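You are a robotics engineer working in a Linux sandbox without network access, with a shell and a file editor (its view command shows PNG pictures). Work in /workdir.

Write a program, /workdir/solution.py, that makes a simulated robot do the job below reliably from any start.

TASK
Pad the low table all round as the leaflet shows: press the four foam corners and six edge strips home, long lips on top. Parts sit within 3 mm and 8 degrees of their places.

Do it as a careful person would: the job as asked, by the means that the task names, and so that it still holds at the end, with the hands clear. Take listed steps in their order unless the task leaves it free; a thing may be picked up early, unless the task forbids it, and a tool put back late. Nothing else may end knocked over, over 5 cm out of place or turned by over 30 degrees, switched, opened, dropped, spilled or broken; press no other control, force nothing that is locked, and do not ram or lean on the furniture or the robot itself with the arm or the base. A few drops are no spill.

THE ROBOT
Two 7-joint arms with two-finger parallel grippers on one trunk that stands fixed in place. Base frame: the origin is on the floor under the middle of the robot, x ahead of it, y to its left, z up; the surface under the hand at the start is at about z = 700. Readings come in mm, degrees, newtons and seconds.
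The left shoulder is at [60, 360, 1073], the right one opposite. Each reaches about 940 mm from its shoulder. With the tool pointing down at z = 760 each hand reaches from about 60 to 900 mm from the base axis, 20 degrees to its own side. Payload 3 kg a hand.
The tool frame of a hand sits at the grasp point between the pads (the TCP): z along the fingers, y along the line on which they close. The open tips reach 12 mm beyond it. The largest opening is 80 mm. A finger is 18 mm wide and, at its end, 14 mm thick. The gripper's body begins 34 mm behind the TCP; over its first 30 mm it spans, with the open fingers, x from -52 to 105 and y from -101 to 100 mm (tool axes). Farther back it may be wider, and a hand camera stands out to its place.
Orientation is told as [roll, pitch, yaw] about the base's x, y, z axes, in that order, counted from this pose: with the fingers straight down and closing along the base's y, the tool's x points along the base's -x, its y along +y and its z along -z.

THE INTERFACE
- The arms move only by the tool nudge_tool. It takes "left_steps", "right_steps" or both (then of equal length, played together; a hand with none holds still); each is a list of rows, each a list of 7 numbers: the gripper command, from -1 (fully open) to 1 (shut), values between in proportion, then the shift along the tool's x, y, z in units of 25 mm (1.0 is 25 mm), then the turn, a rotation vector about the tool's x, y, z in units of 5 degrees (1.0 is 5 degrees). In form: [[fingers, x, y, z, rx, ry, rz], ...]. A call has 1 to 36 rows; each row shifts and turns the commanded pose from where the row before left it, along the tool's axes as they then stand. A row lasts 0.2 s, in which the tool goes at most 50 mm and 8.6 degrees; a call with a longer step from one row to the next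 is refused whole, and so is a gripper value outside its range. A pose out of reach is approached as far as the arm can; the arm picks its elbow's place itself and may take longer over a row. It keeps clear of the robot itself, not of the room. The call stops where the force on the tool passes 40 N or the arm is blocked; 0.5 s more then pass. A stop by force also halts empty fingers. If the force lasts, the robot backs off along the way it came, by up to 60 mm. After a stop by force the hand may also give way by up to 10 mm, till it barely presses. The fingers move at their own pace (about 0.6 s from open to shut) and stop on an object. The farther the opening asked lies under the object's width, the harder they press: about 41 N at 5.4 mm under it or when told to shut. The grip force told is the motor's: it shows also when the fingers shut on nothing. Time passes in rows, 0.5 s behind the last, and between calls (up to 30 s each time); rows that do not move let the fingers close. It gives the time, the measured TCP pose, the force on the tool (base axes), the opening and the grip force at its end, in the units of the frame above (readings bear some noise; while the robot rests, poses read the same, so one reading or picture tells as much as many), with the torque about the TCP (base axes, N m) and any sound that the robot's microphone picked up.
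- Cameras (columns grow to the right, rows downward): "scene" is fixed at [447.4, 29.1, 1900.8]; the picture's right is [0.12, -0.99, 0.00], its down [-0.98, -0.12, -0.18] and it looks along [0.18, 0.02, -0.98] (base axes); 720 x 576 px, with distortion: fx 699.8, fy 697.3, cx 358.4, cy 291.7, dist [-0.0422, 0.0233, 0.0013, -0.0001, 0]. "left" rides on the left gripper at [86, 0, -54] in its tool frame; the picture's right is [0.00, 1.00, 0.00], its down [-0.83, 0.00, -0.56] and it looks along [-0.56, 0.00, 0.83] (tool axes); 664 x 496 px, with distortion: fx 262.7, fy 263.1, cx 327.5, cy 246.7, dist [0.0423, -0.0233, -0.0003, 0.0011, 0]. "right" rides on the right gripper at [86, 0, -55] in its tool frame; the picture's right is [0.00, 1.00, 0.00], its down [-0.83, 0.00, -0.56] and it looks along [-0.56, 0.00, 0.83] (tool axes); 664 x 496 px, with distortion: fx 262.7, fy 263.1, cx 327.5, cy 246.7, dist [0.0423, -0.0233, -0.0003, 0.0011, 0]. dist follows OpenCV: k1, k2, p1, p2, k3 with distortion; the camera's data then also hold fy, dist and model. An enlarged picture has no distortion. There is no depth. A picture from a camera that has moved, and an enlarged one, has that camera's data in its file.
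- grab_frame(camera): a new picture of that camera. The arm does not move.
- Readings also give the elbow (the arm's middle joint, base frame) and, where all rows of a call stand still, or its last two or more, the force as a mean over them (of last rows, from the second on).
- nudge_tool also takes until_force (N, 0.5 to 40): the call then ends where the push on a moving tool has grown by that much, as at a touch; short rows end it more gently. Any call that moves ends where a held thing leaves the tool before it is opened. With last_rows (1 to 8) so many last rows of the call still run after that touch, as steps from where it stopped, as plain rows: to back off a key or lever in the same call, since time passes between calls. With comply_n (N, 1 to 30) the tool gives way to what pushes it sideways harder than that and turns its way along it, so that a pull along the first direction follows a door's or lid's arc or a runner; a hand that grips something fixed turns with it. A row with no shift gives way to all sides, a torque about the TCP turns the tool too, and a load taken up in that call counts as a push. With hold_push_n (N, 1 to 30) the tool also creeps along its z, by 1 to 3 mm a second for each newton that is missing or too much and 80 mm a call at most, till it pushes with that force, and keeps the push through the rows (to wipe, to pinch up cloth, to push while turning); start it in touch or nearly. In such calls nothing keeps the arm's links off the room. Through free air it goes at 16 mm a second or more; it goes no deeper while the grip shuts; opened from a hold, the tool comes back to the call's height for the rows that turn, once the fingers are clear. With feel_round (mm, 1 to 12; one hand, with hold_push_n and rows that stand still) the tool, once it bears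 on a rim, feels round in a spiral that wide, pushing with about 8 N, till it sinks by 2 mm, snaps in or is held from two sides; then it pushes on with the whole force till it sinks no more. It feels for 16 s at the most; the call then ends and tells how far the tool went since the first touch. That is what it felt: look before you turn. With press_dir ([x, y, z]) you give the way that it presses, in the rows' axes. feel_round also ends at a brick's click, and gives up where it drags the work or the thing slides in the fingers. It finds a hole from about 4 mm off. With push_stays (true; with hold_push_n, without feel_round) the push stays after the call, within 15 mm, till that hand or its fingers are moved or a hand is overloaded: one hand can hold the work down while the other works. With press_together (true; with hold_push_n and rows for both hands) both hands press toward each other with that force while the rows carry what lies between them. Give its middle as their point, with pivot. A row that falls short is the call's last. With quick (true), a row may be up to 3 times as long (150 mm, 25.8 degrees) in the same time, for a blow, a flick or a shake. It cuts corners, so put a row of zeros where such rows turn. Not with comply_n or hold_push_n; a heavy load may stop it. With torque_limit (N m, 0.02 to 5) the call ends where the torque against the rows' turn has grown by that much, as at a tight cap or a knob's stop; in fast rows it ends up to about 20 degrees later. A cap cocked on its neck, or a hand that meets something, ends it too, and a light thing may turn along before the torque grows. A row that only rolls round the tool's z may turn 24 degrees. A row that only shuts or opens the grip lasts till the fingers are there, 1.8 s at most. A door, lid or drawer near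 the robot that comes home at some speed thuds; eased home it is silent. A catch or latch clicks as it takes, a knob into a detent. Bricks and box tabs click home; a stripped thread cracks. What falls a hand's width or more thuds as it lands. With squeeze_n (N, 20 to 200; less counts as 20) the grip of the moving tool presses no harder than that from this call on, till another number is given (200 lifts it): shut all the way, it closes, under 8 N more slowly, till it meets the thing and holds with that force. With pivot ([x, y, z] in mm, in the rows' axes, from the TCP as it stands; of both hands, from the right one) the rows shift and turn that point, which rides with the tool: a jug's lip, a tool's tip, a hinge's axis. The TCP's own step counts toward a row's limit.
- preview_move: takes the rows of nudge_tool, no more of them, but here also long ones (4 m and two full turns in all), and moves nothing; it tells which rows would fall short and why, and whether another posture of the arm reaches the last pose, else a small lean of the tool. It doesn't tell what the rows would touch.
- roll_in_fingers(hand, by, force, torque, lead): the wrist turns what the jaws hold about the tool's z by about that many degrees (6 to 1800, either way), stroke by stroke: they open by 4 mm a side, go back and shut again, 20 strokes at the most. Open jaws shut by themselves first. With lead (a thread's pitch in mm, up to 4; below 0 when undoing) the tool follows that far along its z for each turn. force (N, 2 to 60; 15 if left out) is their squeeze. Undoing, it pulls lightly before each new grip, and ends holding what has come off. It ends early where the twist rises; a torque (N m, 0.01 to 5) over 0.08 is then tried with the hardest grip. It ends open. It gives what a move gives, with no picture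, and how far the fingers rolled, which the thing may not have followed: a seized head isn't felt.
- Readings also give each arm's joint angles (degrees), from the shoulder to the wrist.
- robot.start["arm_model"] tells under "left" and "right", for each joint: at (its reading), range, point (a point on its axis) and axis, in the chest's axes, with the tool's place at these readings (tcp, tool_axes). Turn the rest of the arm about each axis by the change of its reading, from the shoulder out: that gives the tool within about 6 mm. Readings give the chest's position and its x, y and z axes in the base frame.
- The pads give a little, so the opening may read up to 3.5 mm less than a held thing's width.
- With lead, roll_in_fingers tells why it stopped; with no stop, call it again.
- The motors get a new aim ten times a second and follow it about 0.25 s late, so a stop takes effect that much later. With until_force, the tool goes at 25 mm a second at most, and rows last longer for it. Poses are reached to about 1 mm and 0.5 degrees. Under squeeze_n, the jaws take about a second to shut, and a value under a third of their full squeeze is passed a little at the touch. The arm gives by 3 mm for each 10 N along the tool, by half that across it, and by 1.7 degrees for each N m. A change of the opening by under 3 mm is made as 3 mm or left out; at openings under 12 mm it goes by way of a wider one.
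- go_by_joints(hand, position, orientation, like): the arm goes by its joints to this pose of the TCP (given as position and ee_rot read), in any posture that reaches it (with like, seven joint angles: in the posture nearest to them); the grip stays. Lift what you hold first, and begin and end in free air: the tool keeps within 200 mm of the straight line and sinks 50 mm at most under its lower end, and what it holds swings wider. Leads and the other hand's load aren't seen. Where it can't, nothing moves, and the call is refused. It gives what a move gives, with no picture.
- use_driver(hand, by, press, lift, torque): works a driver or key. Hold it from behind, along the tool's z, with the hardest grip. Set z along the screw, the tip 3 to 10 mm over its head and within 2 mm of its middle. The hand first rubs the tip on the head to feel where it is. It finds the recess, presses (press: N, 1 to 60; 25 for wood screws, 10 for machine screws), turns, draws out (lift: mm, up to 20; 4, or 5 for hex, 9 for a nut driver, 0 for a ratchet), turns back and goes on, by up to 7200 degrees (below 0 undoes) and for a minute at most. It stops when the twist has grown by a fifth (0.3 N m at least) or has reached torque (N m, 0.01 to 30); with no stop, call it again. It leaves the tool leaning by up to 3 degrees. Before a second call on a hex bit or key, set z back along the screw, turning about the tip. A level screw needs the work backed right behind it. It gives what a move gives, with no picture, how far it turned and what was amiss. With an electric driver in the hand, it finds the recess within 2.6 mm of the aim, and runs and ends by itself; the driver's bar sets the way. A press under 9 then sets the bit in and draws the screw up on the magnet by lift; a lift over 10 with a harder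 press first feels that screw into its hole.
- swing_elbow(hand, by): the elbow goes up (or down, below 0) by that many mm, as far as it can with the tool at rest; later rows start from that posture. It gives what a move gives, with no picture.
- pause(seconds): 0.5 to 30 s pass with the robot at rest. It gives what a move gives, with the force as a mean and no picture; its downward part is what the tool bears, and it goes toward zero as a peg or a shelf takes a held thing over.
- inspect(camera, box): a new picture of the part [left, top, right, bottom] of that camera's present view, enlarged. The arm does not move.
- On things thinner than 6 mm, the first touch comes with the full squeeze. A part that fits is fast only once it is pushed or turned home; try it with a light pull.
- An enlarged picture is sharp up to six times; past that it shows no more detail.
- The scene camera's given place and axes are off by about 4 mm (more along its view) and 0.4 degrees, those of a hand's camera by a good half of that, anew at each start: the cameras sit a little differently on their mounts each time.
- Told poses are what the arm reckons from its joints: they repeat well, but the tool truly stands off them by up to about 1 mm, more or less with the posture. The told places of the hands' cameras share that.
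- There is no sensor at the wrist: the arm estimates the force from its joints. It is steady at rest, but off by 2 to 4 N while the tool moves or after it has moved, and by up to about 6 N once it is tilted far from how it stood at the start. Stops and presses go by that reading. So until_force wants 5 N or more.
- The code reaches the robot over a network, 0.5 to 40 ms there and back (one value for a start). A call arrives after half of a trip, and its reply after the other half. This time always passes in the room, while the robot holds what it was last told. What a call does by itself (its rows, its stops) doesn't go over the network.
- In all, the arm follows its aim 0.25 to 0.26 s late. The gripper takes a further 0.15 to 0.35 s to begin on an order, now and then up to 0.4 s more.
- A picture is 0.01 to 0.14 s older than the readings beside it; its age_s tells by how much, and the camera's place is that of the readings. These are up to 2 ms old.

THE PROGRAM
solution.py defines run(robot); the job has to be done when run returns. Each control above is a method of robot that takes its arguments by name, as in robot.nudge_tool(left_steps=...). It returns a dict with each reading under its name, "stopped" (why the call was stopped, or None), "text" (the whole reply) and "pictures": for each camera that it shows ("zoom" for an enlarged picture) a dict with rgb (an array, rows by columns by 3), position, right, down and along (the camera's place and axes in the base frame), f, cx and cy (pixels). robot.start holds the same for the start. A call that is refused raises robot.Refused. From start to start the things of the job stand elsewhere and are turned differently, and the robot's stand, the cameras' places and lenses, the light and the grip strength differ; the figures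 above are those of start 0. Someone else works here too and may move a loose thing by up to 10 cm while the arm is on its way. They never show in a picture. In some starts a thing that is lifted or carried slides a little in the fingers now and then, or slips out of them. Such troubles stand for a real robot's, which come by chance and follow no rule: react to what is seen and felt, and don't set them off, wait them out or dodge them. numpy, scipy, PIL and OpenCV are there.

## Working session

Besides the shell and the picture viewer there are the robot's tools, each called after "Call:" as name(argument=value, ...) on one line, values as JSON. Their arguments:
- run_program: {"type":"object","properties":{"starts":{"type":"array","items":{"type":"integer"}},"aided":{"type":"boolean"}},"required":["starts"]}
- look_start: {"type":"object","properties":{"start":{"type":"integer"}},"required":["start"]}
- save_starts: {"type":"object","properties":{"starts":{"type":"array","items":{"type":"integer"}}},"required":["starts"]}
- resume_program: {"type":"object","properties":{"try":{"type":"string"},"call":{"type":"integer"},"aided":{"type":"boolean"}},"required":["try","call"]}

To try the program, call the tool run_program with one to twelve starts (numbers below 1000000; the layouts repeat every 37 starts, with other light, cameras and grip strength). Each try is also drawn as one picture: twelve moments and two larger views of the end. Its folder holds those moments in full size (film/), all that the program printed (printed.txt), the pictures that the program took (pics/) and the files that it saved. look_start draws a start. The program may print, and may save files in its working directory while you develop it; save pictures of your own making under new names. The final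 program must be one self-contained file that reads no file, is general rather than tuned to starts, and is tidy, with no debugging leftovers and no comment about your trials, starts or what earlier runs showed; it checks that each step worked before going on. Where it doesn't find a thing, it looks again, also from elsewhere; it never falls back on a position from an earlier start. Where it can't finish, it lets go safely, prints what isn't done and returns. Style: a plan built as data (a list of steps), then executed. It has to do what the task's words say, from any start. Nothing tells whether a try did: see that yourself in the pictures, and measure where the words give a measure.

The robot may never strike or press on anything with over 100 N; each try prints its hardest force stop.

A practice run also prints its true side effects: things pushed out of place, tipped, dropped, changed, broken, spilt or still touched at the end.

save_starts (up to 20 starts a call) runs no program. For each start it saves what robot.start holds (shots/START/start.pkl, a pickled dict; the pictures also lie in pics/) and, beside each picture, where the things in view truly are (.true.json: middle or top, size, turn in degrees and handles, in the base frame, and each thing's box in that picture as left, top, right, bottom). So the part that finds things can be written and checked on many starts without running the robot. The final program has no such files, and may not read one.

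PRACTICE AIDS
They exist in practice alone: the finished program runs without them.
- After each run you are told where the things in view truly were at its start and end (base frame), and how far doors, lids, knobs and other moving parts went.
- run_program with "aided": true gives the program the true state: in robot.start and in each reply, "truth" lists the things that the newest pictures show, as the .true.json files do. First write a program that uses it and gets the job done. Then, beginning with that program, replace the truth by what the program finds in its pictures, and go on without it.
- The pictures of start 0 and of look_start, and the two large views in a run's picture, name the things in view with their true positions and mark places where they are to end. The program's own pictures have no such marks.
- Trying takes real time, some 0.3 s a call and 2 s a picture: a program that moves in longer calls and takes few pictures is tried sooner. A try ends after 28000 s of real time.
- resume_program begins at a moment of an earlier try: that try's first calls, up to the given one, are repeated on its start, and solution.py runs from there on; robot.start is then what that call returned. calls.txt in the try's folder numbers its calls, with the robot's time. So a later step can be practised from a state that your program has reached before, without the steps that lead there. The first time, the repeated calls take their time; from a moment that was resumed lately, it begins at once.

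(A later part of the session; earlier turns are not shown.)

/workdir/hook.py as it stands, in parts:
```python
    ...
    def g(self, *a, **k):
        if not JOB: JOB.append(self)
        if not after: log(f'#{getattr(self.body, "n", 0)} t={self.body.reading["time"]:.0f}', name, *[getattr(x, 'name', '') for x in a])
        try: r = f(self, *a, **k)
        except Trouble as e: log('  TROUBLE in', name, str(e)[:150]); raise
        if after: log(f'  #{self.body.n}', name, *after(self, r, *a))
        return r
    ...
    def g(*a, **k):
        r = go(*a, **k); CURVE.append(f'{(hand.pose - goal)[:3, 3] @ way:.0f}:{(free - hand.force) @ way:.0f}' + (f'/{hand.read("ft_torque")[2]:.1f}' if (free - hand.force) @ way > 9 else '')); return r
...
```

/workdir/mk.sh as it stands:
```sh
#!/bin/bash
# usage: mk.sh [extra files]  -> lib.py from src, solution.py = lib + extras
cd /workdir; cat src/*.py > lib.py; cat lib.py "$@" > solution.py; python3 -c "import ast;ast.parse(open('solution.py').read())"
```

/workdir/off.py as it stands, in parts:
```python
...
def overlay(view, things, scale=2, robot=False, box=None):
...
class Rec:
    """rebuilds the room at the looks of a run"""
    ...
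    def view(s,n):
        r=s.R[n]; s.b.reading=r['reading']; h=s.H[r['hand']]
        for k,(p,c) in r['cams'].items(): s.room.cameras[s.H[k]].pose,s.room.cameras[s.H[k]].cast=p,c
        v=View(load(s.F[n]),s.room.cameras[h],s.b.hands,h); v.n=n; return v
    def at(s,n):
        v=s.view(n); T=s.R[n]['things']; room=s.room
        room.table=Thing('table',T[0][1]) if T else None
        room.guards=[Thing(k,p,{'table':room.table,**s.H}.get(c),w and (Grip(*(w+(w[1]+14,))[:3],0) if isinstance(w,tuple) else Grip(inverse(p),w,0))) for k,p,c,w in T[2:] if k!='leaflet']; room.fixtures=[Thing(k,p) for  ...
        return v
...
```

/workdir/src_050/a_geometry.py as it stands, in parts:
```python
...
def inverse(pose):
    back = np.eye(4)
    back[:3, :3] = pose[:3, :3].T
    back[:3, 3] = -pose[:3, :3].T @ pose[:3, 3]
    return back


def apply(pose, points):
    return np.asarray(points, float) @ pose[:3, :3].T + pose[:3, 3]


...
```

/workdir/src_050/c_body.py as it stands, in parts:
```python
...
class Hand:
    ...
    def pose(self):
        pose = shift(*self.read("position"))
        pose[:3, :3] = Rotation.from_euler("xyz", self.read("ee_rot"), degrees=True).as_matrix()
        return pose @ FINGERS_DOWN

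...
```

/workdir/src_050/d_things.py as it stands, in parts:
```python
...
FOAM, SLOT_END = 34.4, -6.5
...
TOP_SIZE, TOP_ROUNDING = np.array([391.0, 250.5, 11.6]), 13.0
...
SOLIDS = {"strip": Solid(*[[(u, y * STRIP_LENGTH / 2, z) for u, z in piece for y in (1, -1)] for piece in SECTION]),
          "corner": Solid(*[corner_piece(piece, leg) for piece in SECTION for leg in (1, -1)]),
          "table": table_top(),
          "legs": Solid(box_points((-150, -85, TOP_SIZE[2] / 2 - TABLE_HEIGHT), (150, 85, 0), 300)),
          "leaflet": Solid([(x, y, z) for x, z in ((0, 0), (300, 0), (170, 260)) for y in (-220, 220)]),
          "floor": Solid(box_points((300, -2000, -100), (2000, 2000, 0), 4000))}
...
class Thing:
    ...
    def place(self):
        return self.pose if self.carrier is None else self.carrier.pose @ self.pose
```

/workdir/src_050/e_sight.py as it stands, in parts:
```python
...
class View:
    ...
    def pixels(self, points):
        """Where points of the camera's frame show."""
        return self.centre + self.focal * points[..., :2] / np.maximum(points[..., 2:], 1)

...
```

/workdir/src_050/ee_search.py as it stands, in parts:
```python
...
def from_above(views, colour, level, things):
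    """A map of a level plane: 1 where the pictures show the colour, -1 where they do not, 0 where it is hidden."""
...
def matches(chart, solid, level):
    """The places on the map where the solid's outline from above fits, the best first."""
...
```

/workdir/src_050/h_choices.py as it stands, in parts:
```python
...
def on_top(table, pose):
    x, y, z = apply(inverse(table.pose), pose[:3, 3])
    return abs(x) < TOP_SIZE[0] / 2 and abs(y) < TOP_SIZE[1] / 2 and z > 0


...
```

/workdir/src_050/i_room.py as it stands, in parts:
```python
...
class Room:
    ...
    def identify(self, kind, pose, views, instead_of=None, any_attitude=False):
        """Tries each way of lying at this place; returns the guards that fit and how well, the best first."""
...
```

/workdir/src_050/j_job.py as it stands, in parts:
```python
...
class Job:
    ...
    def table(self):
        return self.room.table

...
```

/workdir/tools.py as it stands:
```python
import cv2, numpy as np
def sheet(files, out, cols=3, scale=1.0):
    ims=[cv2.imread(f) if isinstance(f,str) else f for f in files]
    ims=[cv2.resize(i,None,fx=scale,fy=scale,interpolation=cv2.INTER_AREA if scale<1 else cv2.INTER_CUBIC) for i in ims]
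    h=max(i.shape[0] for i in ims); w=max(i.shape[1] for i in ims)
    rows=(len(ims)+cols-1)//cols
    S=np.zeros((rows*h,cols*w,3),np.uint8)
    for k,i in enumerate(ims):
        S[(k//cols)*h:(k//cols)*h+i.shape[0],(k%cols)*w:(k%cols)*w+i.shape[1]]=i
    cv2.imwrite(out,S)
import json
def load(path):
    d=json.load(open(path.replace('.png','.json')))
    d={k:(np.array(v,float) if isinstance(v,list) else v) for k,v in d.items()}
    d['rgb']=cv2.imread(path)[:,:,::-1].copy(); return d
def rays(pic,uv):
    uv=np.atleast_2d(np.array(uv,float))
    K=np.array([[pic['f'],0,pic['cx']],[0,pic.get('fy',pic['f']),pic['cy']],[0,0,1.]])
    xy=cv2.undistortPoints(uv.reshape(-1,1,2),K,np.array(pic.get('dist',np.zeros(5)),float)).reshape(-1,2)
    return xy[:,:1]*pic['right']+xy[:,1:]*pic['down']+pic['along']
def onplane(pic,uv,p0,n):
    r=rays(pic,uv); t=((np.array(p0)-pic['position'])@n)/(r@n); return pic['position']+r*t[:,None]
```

View /workdir/runs/050_start113/film.png

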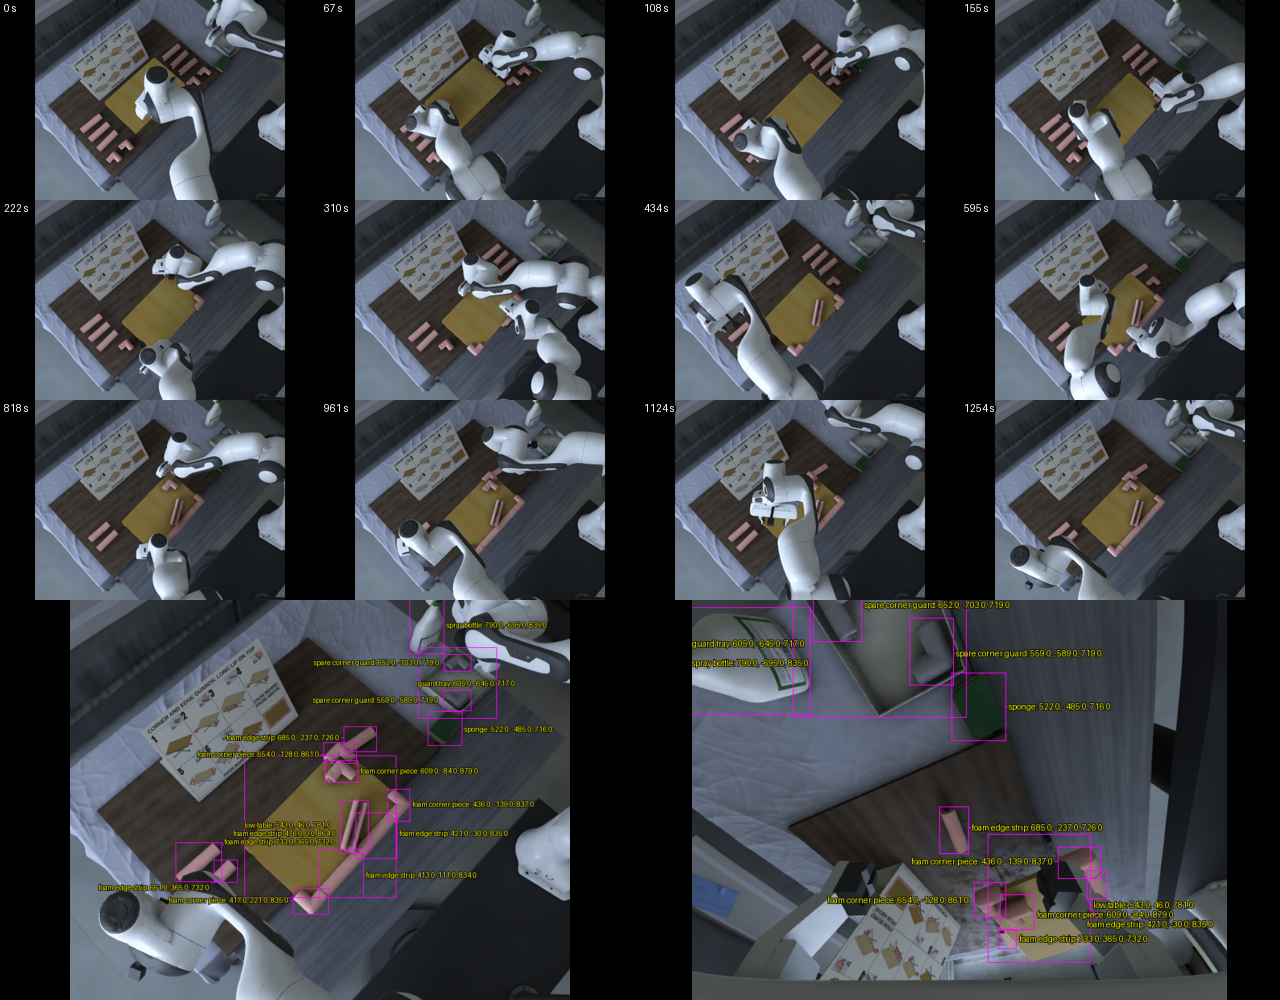

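```bash
cd /workdir && cat off.py && cat src/ee_search.py && sed -n 1,237p src/e_sight.py
```

```text
"""offline helpers"""
import json
import glob, pickle
from lib import *
from tools import sheet, load
exec(open('dev.py').read())
class FakeRobot:
    def __init__(s, start): s.start = start
def views_of(run, start=36):
    S = pickle.load(open(f'{run}/shots.pkl', 'rb'))
    files = [f for f in sorted(glob.glob(f'{run}/pics/*.png')) if 'zoom' not in f][3:]
    b = Body(FakeRobot(pickle.load(open(f'shots/{start}/start.pkl', 'rb'))))
    cams = {n: Camera() for n in ('left', 'right', 'scene')}
    for s, f in zip(S, files):
        b.reading = s['reading']; owner = {h.name: h for h in b.hands}.get(s['cam'])
        s['view'] = View(load(f), cams[s['cam']], b.hands, owner); s['hand'] = owner
    return S, b, cams
def overlay(view, things, scale=2, robot=False, box=None):
    im = cv2.resize(np.clip(view.rgb[:, :, ::-1] * 1.3, 0, 255).astype('u1'), None, fx=scale, fy=scale, interpolation=cv2.INTER_CUBIC)
    if robot:
        g = np.mgrid[0:view.size[1], 0:view.size[0]][::-1].reshape(2, -1).T
        m = np.isfinite(view.robot_depth(view.rays(g))).reshape(view.size[::-1]).astype('u1')
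        cv2.drawContours(im, [c * scale for c in cv2.findContours(m, cv2.RETR_LIST, cv2.CHAIN_APPROX_NONE)[0]], -1, (255, 255, 0), 1)
    for t in things:
        if not t.colour: continue
        pts, across = view.outline(t, things)
        if not len(pts): continue
        px = view.pixels(apply(view.frame_of(t), pts)); off, found = view.find_edges(px, across, t.colour, 3)
        for p, o, f in zip(px, off, found):
            cv2.circle(im, tuple(((p + .5) * scale * 16 - 8).astype(int)), 20, (0, 255, 0) if f and abs(o) < 1.2 else (0, 160, 255) if f else (0, 0, 255), -1, cv2.LINE_AA, 4)
    if box: im = im[box[1] * scale:box[3] * scale, box[0] * scale:box[2] * scale]
    return im
def show6(p): 
    t = untwist(p); return np.r_[t[:3], np.degrees(t[3:])]
def layout(s):
    T={}
    for f in glob.glob(f'shots/{s}/pics/*.true.json'):
        for t in json.load(open(f))['things']: T[(t['name'],tuple(t['centre']))]=t
    T=list(T.values()); tt=near(T,'table',[600,0])
    st=np.array([t['centre'] for t in T if 'strip' in t['name']]); x0=st[:,0].min(); yl=st[:,1].max()
    G=[Thing('strip',shift(x0+72*k,y,732)) for k in range(3) for y in (yl,yl-670)]
    G+=[Thing('corner',shift(x0-94,yl+dy,732)@turn('z',135)) for dy in (-60,34,-621,-719)]
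    return Thing('table',true_table(tt)),G,Body(FakeRobot(pickle.load(open(f'shots/{s}/start.pkl','rb'))))
class Rec:
    """rebuilds the room at the looks of a run"""
    def __init__(s, run):
        s.run=run; s.R={r['n']:r for r in pickle.load(open(f'{run}/rec.pkl','rb'))}
        s.b=Body(FakeRobot(next(iter(s.R.values()))['reading'])); s.room=Room(s.b); s.H={h.name:h for h in s.b.hands}
        s.F=dict(zip(s.R,sorted([f for f in glob.glob(f'{run}/pics/*.png') if 'zoom' not in f and not f.split('/')[-1].startswith('000')],key=lambda f:int(f.split('/')[-1].split('_')[0]))[-len(s.R):]))
    def view(s,n):
        r=s.R[n]; s.b.reading=r['reading']; h=s.H[r['hand']]
        for k,(p,c) in r['cams'].items(): s.room.cameras[s.H[k]].pose,s.room.cameras[s.H[k]].cast=p,c
        v=View(load(s.F[n]),s.room.cameras[h],s.b.hands,h); v.n=n; return v
    def at(s,n):
        v=s.view(n); T=s.R[n]['things']; room=s.room
        room.table=Thing('table',T[0][1]) if T else None
        room.guards=[Thing(k,p,{'table':room.table,**s.H}.get(c),w and (Grip(*(w+(w[1]+14,))[:3],0) if isinstance(w,tuple) else Grip(inverse(p),w,0))) for k,p,c,w in T[2:] if k!='leaflet']; room.fixtures=[Thing(k,p) for k,p,c,w in T[2:] if k=='leaflet']
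        return v
    def guard(s,p): return min(s.room.guards,key=lambda g:np.linalg.norm(g.place[:len(p),3]-p))
    def held(s): return [g for g in s.room.guards if isinstance(g.carrier,Hand)][0]
def pinkish(v): return np.uint8(np.dstack([v.colours['pink']*0,v.colours['yellow'],v.colours['pink']])*255)


# ---------------------------------------------------------------- searching

CELL = 4.0
CELLS = np.stack(np.meshgrid(np.arange(220, 1040, CELL), np.arange(-680, 760, CELL), indexing="ij"), axis=-1)


def from_above(views, colour, level, things):
    """A map of a level plane: 1 where the pictures show the colour, -1 where they do not, 0 where it is hidden."""
    cells = np.c_[CELLS.reshape(-1, 2), np.full(CELLS[..., 0].size, level)]
    votes, voters = np.zeros(len(cells)), np.zeros(len(cells))
    for view in views:
        seen = apply(inverse(view.pose), cells)
        pixels = view.pixels(seen)
        shown = np.flatnonzero(view.inside(pixels) & (seen[:, 2] > 50))
        shown = shown[view.robot_depth(view.rays(pixels[shown])) > seen[shown, 2]]
        if things:
            shown = shown[view.render(pixels[shown], things)[0] > seen[shown, 2] + 20]
        weight = 1 / seen[shown, 2] ** 2
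        votes[shown] += weight * (2 * view.read(view.colours[colour], pixels[shown]) - 1)
        voters[shown] += weight
    return np.float32(votes / np.maximum(voters, 1e-12)).reshape(CELLS.shape[:2])


def matches(chart, solid, level):
    """The places on the map where the solid's outline from above fits, the best first."""
    size = int(np.linalg.norm(solid.high) / CELL) + 7
    cells = CELL * np.mgrid[-size:size + 1, -size:size + 1].reshape(2, -1).T
    yaws = np.arange(0, 360, 240 / size)
    scores = []
    for yaw in yaws:
        depth = cast(solid, shift(z=1e4) @ turn("z", yaw), np.c_[cells / 1e4, np.ones(len(cells))])[0]
        inside = np.float32(np.isfinite(depth)).reshape(2 * size + 1, -1)
        around = cv2.dilate(inside, np.ones((11, 11))) - cv2.dilate(inside, np.ones((5, 5)))
        scores.append(cv2.filter2D(chart, -1, 0.6 * inside / inside.sum() - 0.4 * around / around.sum()))
    yaws, scores = yaws[np.argmax(scores, axis=0)], np.max(scores, axis=0)
    while scores.max() > 0.4:
        spot = np.unravel_index(scores.argmax(), scores.shape)
        yield shift(*CELLS[spot], level) @ turn("z", yaws[spot])
        scores[np.linalg.norm(CELLS - CELLS[spot], axis=2) < 32] = 0


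def tumbled(solid, middle, views, things):
    """Poses of any attitude in which the solid would cover the pink patches round this point, the best first."""
    patches = []
    for view in views:
        seen = apply(inverse(view.pose), middle)
        pixels = view.pixels(seen + np.mgrid[-96:97:4, -96:97:4, :1].reshape(3, -1).T)
        free = np.minimum(view.robot_depth(view.rays(pixels)), view.render(pixels, things)[0] - 40) > seen[2]
        pixels = pixels[free & view.inside(pixels)]
        pink = view.read(view.colours["pink"], pixels) if len(pixels) else np.zeros(0)
        if pink.sum() > 40:
            patches.append((pink.sum() / seen[2], inverse(view.pose), view.rays(pixels), 2 * pink - 1))
    patches = sorted(patches, key=lambda patch: -patch[0])[:4]

    def cover(pose):
        return sum(pink[np.isfinite(cast(solid, frame @ pose, rays)[0])].sum() for _, frame, rays, pink in patches)

    dice = np.random.default_rng(0)
    poses = [twist(np.r_[middle, attitude]) for attitude in Rotation.random(384 * bool(patches), 0).as_rotvec()]
    for keep, tries, step in ((192, 3, 8), (96, 6, 6), (48, 10, 4.5), (24, 16, 3), (8, 24, 2)):
        rated = []
        for pose in poses:
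            best = cover(pose)
            for change in dice.normal(0, step, (tries, 6)) / (1, 1, 1, 40, 40, 40):
                best, pose = max((best, pose), (cover(pose @ twist(change)), pose @ twist(change)), key=lambda each: each[0])
            rated.append((best, pose))
        poses = [pose for _, pose in sorted(rated, key=lambda each: -each[0])[:keep]]
    return poses


# ---------------------------------------------------------------- seeing

PINK = np.array([0.29, 0.03])  # the foam's log red/green and log green/blue
FINGER = Solid(box_points((-9.5, -0.5, -8), (9.5, 15, 10), 99),
               np.vstack([box_points((-10, 4, -8), (10, 16, -5), 99), box_points((-11, 8, -36), (11, 28, -22), 99)]))
PALM = Solid(box_points((-14, -104, -70), (14, 104, -34), 999))


@dataclass(eq=False)
class Camera:
    """What has been learned about a camera: how its mount is off, and its colour cast."""
    pose: np.ndarray = field(default_factory=shift)
    cast: np.ndarray = field(default_factory=lambda: np.zeros(2))


class View:
    """A picture without distortion, and where the robot was when it was taken."""

    def __init__(self, picture, camera, hands, owner):
        self.camera, self.owner = camera, owner
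        self.focal = np.array([picture["f"], picture.get("fy", picture["f"])])
        self.centre = np.array([picture["cx"], picture["cy"]])
        matrix = np.r_[np.c_[np.diag(self.focal), self.centre], [[0, 0, 1]]]
        self.size = np.array(picture["rgb"].shape[1::-1])
        maps = cv2.initUndistortRectifyMap(matrix, np.array(picture["dist"]), None, matrix, self.size, cv2.CV_32FC1)
        self.rgb = cv2.remap(np.float32(picture["rgb"]), *maps, cv2.INTER_LINEAR, borderMode=cv2.BORDER_REPLICATE)
        self.told = shift(*picture["position"])
        self.told[:3, :3] = Rotation.from_matrix(np.c_[picture["right"], picture["down"], picture["along"]]).as_matrix()
        self.tools = {hand: hand.pose for hand in hands}
        self.openings = {hand: hand.opening for hand in hands}
        self.widths = {hand: hand.opening + 2 + 0.1 * hand.read("gripper_force") for hand in hands}
        self.beads = np.vstack([np.c_[hand.arm.spheres(hand.joints)[0], hand.arm.beads[:, 3]]
                                for hand in hands if hand is not owner])
        self.classify()

    def chroma(self):
        logs = np.log(cv2.GaussianBlur(self.rgb, (0, 0), 0.7) + 4)
        return logs[..., :2] - logs[..., 1:]

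    def learn_cast(self):
        """Takes the camera's colour cast from the bright foam in this picture."""
        chroma, bright = self.chroma(), self.rgb[..., 0]
        foam = (chroma[..., 0] - chroma[..., 1] > 0.13) & (chroma[..., 0] > 0.16) & (bright > 70)
        foam = cv2.erode(np.uint8(foam), np.ones((5, 5))) > 0
        if foam.sum() > 400:
            self.camera.cast = np.median(chroma[foam & (bright > np.median(bright[foam]))], axis=0) - PINK
            self.classify()

    def classify(self):
        """How much each pixel, from 0 to 1, has the foam's and the table's colour."""
        gains = np.float32(np.exp([-self.camera.cast[0], 0, self.camera.cast[1]]))
        red, green, blue = np.moveaxis(cv2.GaussianBlur(self.rgb, (0, 0), 0.8) * gains, 2, 0)
        pink = red - green - 0.8 * np.maximum(green - blue, 0)
        foam = pink[pink > 0.12 * green + 5]
        pink /= 0.8 * np.median(foam) if len(foam) > 200 else 0.2 * green.mean() + 4
        overexposed = self.rgb[..., 0] > 243
        for _ in range(12):
            pink = np.where(overexposed, cv2.dilate(pink, np.ones((5, 5))), pink)
        yellow = np.minimum(green - blue - 0.8 * np.maximum(red - green, 0), 4 * (red - green) + 0.2 * green) / (0.2 * green + 6)
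        shaded_yellow = np.minimum(np.log((green + 4) / (blue + 4)) - 0.36, np.log((red + 4) / (green + 4))) / 0.16
        self.colours = {"pink": np.clip(pink, 0, 1), "yellow": np.clip(np.maximum(yellow, shaded_yellow), 0, 1)}

    @property
    def pose(self):
        return self.told @ self.camera.pose

    def frame_of(self, thing):
        """Where the thing was, in the camera's frame."""
        if thing.carrier in self.tools:
            squash = np.diag([1, min(1, self.widths[thing.carrier] / thing.grip.width), 1, 1])
            return inverse(self.pose) @ self.tools[thing.carrier] @ squash @ thing.pose
        return inverse(self.pose) @ thing.place

    def pixels(self, points):
        """Where points of the camera's frame show."""
        return self.centre + self.focal * points[..., :2] / np.maximum(points[..., 2:], 1)

    def rays(self, pixels):
        return np.c_[(pixels - self.centre) / self.focal, np.ones(len(pixels))]

    def inside(self, pixels, margin=10):
        return ((pixels > margin) & (pixels < self.size - 1 - margin)).all(axis=-1)

    def read(self, image, pixels):
        grid = np.float32(pixels).reshape(len(pixels), -1, 2)
        values = [cv2.remap(image, grid[k:k + 30000], None, cv2.INTER_LINEAR) for k in range(0, len(grid), 30000)]
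        return np.concatenate(values).reshape(pixels.shape[:-1] + image.shape[2:])

    def robot_depth(self, rays):
        """How far along each ray the robot itself gets in the way."""
        centres = apply(inverse(self.pose), self.beads[:, :3])
        along = unit(rays) @ centres.T
        covered = ((centres ** 2).sum(axis=1) - along ** 2 < (self.beads[:, 3] + 8) ** 2) & (along > 0)
        depth = np.where(covered, along - self.beads[:, 3], np.inf).min(axis=1) / np.linalg.norm(rays, axis=1)
        if self.owner:
            tool, half = inverse(self.pose) @ self.tools[self.owner], self.openings[self.owner] / 2
            for solid, frame in ((PALM, tool), (FINGER, tool @ shift(y=half)),
                                 (FINGER, tool @ turn("z", 180) @ shift(y=half))):
                depth = np.minimum(depth, cast(solid, frame, rays)[0])
        return depth

    def render(self, pixels, things):
        """For each pixel: the depth, the number of the thing that shows (-1 for none) and its normal."""
        rays = self.rays(pixels)
        hits = [cast(thing.solid, self.frame_of(thing), rays) for thing in things]
        depths, normals = map(np.array, zip(*hits))
        first, each = depths.argmin(axis=0), np.arange(len(rays))
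        return depths[first, each], np.where(np.isfinite(depths[first, each]), first, -1), normals[first, each]

    def outline(self, thing, things):
        """Points of the thing where its colour should end in this picture, and the way across that edge."""
        frame = self.frame_of(thing)
        edges, outward = thing.solid.outline(np.linalg.inv(frame)[:3, 3])
        marks = np.cumsum(np.linalg.norm(edges[:, 1] - edges[:, 0], axis=1))
        along = np.arange(0.5, marks[-1], 3.0 if thing.kind == "table" else 2.0)
        edge = np.searchsorted(marks, along)
        way = unit(edges[edge, 1] - edges[edge, 0])
        points = edges[edge, 1] - way * (marks[edge] - along)[:, None]
        seen = apply(frame, points)
        pixels = self.pixels(seen)
        across = unit(self.pixels(apply(frame, points + 0.1 * way)) - pixels) @ [[0, 1], [-1, 0]]
        across *= np.sign(((self.pixels(apply(frame, points + 0.1 * outward[edge])) - pixels) * across).sum(axis=1))[:, None]
        keep = np.flatnonzero((seen[:, 2] > 15) & self.inside(pixels, 12))
        keep = keep[np.unique((pixels[keep] // 4) @ (1, 999), return_index=True)[1]]
        if len(keep):
            probes = np.vstack([pixels[keep] + offset * across[keep] for offset in (-3, -0.7, 1, 3.5)])
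            depth, shown, _ = self.render(probes, things)
            shown = shown.reshape(4, -1)
            alike = np.array([other.colour == thing.colour for other in things] + [False])
            front = depth.reshape(4, -1)[2:] > seen[keep, 2] - 15
            free = self.robot_depth(self.rays(probes)).reshape(4, -1) > seen[keep, 2] + 25
            keep = keep[(shown[:2] == things.index(thing)).all(axis=0) & ~alike[shown[2:]].any(axis=0)
                        & front.all(axis=0) & free.all(axis=0)]
        return points[keep], across[keep]

    def find_edges(self, pixels, across, colour, reach):
        """How far across each pixel the colour really ends, and whether it was found to end."""
        steps = np.arange(-reach - 3, reach + 4)
        line = self.read(self.colours[colour], pixels[:, None] + steps[:, None] * across[:, None])
        sums = line[:, :-2] + line[:, 1:-1] + line[:, 2:]
        fall = (sums[:, :-4] - sums[:, 4:]) / 3
        best = (fall * np.exp(-0.5 * (steps[3:-3] / (1.5 * reach)) ** 2)).argmax(axis=1)
        offset = steps[3:-3][best].astype(float)
        fall, before = fall[np.arange(len(best)), best], sums[np.arange(len(best)), best] / 3
        found = (fall > np.maximum(0.5 * before, 0.25)) & self.inside(pixels + offset[:, None] * across)
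        for span in (3.0, 2.0):
            fine = offset[:, None] + np.linspace(-span, span, 13)
            line = self.read(self.rgb, pixels[:, None] + fine[..., None] * across[:, None]) ** 1.6
            change = (np.diff(line, axis=1) ** 2).sum(axis=2) + 1e-6
            offset = (change * (fine[:, 1:] + fine[:, :-1]) / 2).sum(axis=1) / change.sum(axis=1)
        return offset, found


def cast(solid, frame, rays):
    back = np.linalg.inv(frame)
    depth, normals = solid.hit(back[:3, 3], rays @ back[:3, :3].T)
    return depth, normals @ frame[:3, :3].T


def pixel_slope(view, seen, across):
    """How many pixels each point goes across its edge for a millimetre along each of the camera's axes."""
    slope = across * view.focal / seen[:, 2:]
    return np.c_[slope, -(slope * seen[:, :2]).sum(axis=1) / seen[:, 2]]


def match_edges(view, thing, things, reach, focus):
    """Points of the thing's outline, for each the line in the picture on which it should lie, and how much it counts."""
    points, across = view.outline(thing, things)
    if not len(points):
        return points, across, np.zeros(0), np.zeros(0), 0
    pixels = view.pixels(apply(view.frame_of(thing), points))
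    offset, found = view.find_edges(pixels, across, thing.colour, reach)
    counts = np.ones(len(points))
    if focus is not None:
        counts /= 1 + (np.linalg.norm(apply(thing.place, points) - focus, axis=1) / 115) ** 4
    return points[found], across[found], ((pixels * across).sum(axis=1) + offset)[found], counts[found], counts.sum()


def fit(doubts, views, things, reaches=(12, 6, 3, 2), focus=None):
    """Moves things and camera mounts until the outlines lie on the pictures' edges, above all near the focus.

    doubts gives, for each that may move, how far it may be off along and about its own axes.
    Returns the share of the outlines that then fit, and how many points that are.
    """
    free = list(doubts)
    first = [item.pose for item in free]
    weights = np.concatenate([1 / np.r_[doubt[:3], np.radians(doubt[3:])] for doubt in doubts.values()])
    moving = [thing for thing in things if thing.colour and (thing in doubts or thing.carrier in doubts)]
    for reach in reaches:
        edges = [(view, thing, *match_edges(view, thing, things, reach, focus)) for view in views for thing in moving]
        for _ in range(3):
            rows = [np.diag(weights)]
            errors = [weights * np.concatenate([untwist(inverse(a) @ item.pose) for a, item in zip(first, free)])]
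            good = 0
            for view, thing, points, across, lines, counts, _ in edges:
                seen = apply(view.frame_of(thing), points)
                error = (view.pixels(seen) * across).sum(axis=1) - lines
                slope = pixel_slope(view, seen, across)
                row = np.zeros((len(points), len(weights)))
                for k, item in enumerate(free):
                    if item in (thing, thing.carrier, view.camera):
                        frame, sign = (shift(), -1) if item is view.camera else (view.frame_of(item), 1)
                        local = sign * slope @ frame[:3, :3]
                        row[:, 6 * k:6 * k + 6] = np.c_[local, np.cross(apply(inverse(frame), seen), local)]
                trust = 0.5 * counts / np.sqrt(1 + (3 * error / reach) ** 2)
                rows.append(row * trust[:, None])
                errors.append(error * trust)
                good += counts @ (np.abs(error) < np.maximum(1.2, 0.7 * view.focal[0] / seen[:, 2]))
            step = np.linalg.lstsq(np.vstack(rows), -np.concatenate(errors), rcond=None)[0]
            for k, item in enumerate(free):
                item.pose = item.pose @ twist(step[6 * k:6 * k + 6])
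    return good / max(sum(each[-1] for each in edges), 1), int(good)


# Straight pieces of the outline of a wide open finger, on the face that the camera sees (tool y, z).
FINGER_OUTLINE = [((44.0, 9.2), (52.5, 9.2)), ((54.5, 7.0), (54.5, -4.5)), ((56.8, -8.4), (66.0, -21.4))]


def align_camera(view):
    """Finds where a hand's camera sits from the open fingers against the table's top; tells whether they fit."""
    ends = np.array([[(9.0, side * y, z) for y, z in line] for line in FINGER_OUTLINE for side in (1, -1)])
    points = np.linspace(ends[:, 0], ends[:, 1], 10).reshape(-1, 3)
    inward = np.cross(np.tile(unit(ends[:, 1] - ends[:, 0]), (10, 1)), (1, 0, 0)) * np.sign(points[:, 1:2])
    for reach in (18, 18, 8, 3, 2):
        tool = inverse(view.pose) @ view.tools[view.owner]
        seen = apply(tool, points)
        pixels = view.pixels(seen)
        along = unit(view.pixels(apply(tool, points + 0.1 * np.cross(inward, (1, 0, 0)))) - pixels)
        across = along @ [[0, 1], [-1, 0]]
        across *= np.sign(((view.pixels(apply(tool, points + 0.1 * inward)) - pixels) * across).sum(axis=1))[:, None]
        offset, found = view.find_edges(pixels, across, "yellow", reach)
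        slope = pixel_slope(view, seen, across)
        step = least_squares(lambda x: np.r_[(slope @ x + offset)[found], x / 20], np.zeros(3), loss="soft_l1").x
        view.camera.pose = view.camera.pose @ shift(*step)
    return (found & (np.abs(offset) < 1)).mean() > 0.7
```

```bash
cd /workdir && cat > t70.py <<'EOF'
from off import *
import sys
np.set_printoptions(precision=2, suppress=True, linewidth=200)
for run, n0, n1, p in (('runs/050_start100', 412, 428, (632,140,876)), ('runs/050_start100', 497, 513, (632,140,876)), ('runs/050_start113', 483, 499, (609,-84,879)), ('runs/050_start113', 601, 617, (609,-84,879))):
    R = Rec(run); ns = [n for n in R.R if n0 < n <= n1]
    views = [R.view(n) for n in ns]; R.at(ns[-1]); room = R.room
    print(run, ns, [(g.kind, g.place[:3,3].round(), nameof) for g in room.guards for nameof in [g.carrier and 'T']])
    top = room.table.pose[2, 3] + TOP_SIZE[2] / 2
    print('table', room.table.pose[:3,3], 'level', top + FOAM/2, 'true in table', apply(inverse(room.table.pose), np.array(p,float)))
    for k in (2,4,6,8):
        chart = from_above(views[:k], 'pink', top + FOAM / 2, room.things)
        ms = list(matches(chart, SOLIDS['corner'], top + FOAM / 2))
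        print(k, [(m[:3,3], on_top(room.table, m)) for m in ms if np.linalg.norm(m[:2,3]-p[:2])<60])
        for m in ms:
            if np.linalg.norm(m[:2,3]-p[:2])<60: print('   ', [(round(s,2), g.pose[:3,3]) for s,g in room.identify('corner', m, views[:k])])
    ims=[]
    for v in views:
        px = v.pixels(apply(inverse(v.pose), np.array(p,float))).astype(int)
        im = overlay(v, room.things + [], 2, robot=True)
        im = cv2.copyMakeBorder(im, 160,160,160,160, cv2.BORDER_CONSTANT)
        x,y = np.clip(px*2,0,[1328,992]); ims.append(im[y:y+320, x:x+320])
    cv2.imwrite(f'pics/s_{n0}.png', np.vstack([np.hstack(ims[:4]), np.hstack(ims[4:8])]))
EOF
./mk.sh hook.py; python3 t70.py
```

```text
runs/050_start100 [415, 416, 419, 420, 423, 424, 427, 428] [('strip', array([660., -26., 852.]), 'T'), ('strip', array([ 734., -256.,  732.]), None), ('strip', array([661., 416., 734.]), None), ('strip', array([529., -75., 844.]), 'T'), ('strip', array([733., 416., 735.]), None), ('corner', array([760.,  21., 859.]), 'T'), ('corner', array([569., 355., 732.]), None), ('corner', array([ 423., -105.,  838.]), 'T'), ('strip', array([ 683., -255.,  725.]), None)]
table [552.81  60.93 848.13] level 871.12733229957 true in table [103.29  46.31  22.07]
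2 []
4 []
6 []
8 []
runs/050_start100 [500, 501, 504, 505, 508, 509, 512, 513] [('strip', array([659., -28., 852.]), 'T'), ('strip', array([ 734., -256.,  733.]), None), ('strip', array([661., 416., 734.]), None), ('strip', array([528., -76., 844.]), 'T'), ('strip', array([733., 416., 735.]), None), ('corner', array([759.,  20., 859.]), 'T'), ('corner', array([682., 226., 858.]), 'T'), ('corner', array([ 422., -106.,  838.]), 'T'), ('strip', array([ 683., -256.,  726.]), None)]
table [552.13  59.77 848.02] level 871.019507354258 true in table [104.31  47.11  22.28]
2 []
4 []
6 []
8 []
runs/050_start113 [486, 487, 490, 491, 494, 495, 498, 499] [('strip', array([425., -32., 836.]), 'T'), ('strip', array([416., 108., 836.]), 'T'), ('strip', array([732., 366., 733.]), None), ('strip', array([660., 366., 733.]), None), ('corner', array([ 441., -141.,  838.]), 'T'), ('corner', array([419., 218., 837.]), 'T'), ('corner', array([568., 305., 732.]), None), ('strip', array([480.,  -4., 864.]), None), ('strip', array([ 684., -237.,  728.]), None)]
table [538.71  44.97 848.96] level 871.9569890018539 true in table [133.05  65.23  22.79]
2 []
4 []
6 []
8 [(array([ 604.  , -128.  ,  871.96]), np.True_)]
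    []
runs/050_start113 [604, 605, 608, 609, 612, 613, 616, 617] [('strip', array([421., -29., 837.]), 'T'), ('strip', array([414., 111., 836.]), 'T'), ('strip', array([732., 366., 733.]), None), ('strip', array([660., 366., 733.]), None), ('corner', array([ 436., -139.,  838.]), 'T'), ('corner', array([417., 221., 837.]), 'T'), ('corner', array([ 654., -127.,  861.]), 'T'), ('strip', array([476.,  -1., 864.]), None), ('strip', array([ 684., -236.,  727.]), None)]
table [535.71  47.19 849.06] level 872.0572401949275 true in table [135.11  68.79  22.22]
2 []
4 []
6 []
8 [(array([ 600.  , -128.  ,  872.06]), np.True_)]
    []
```

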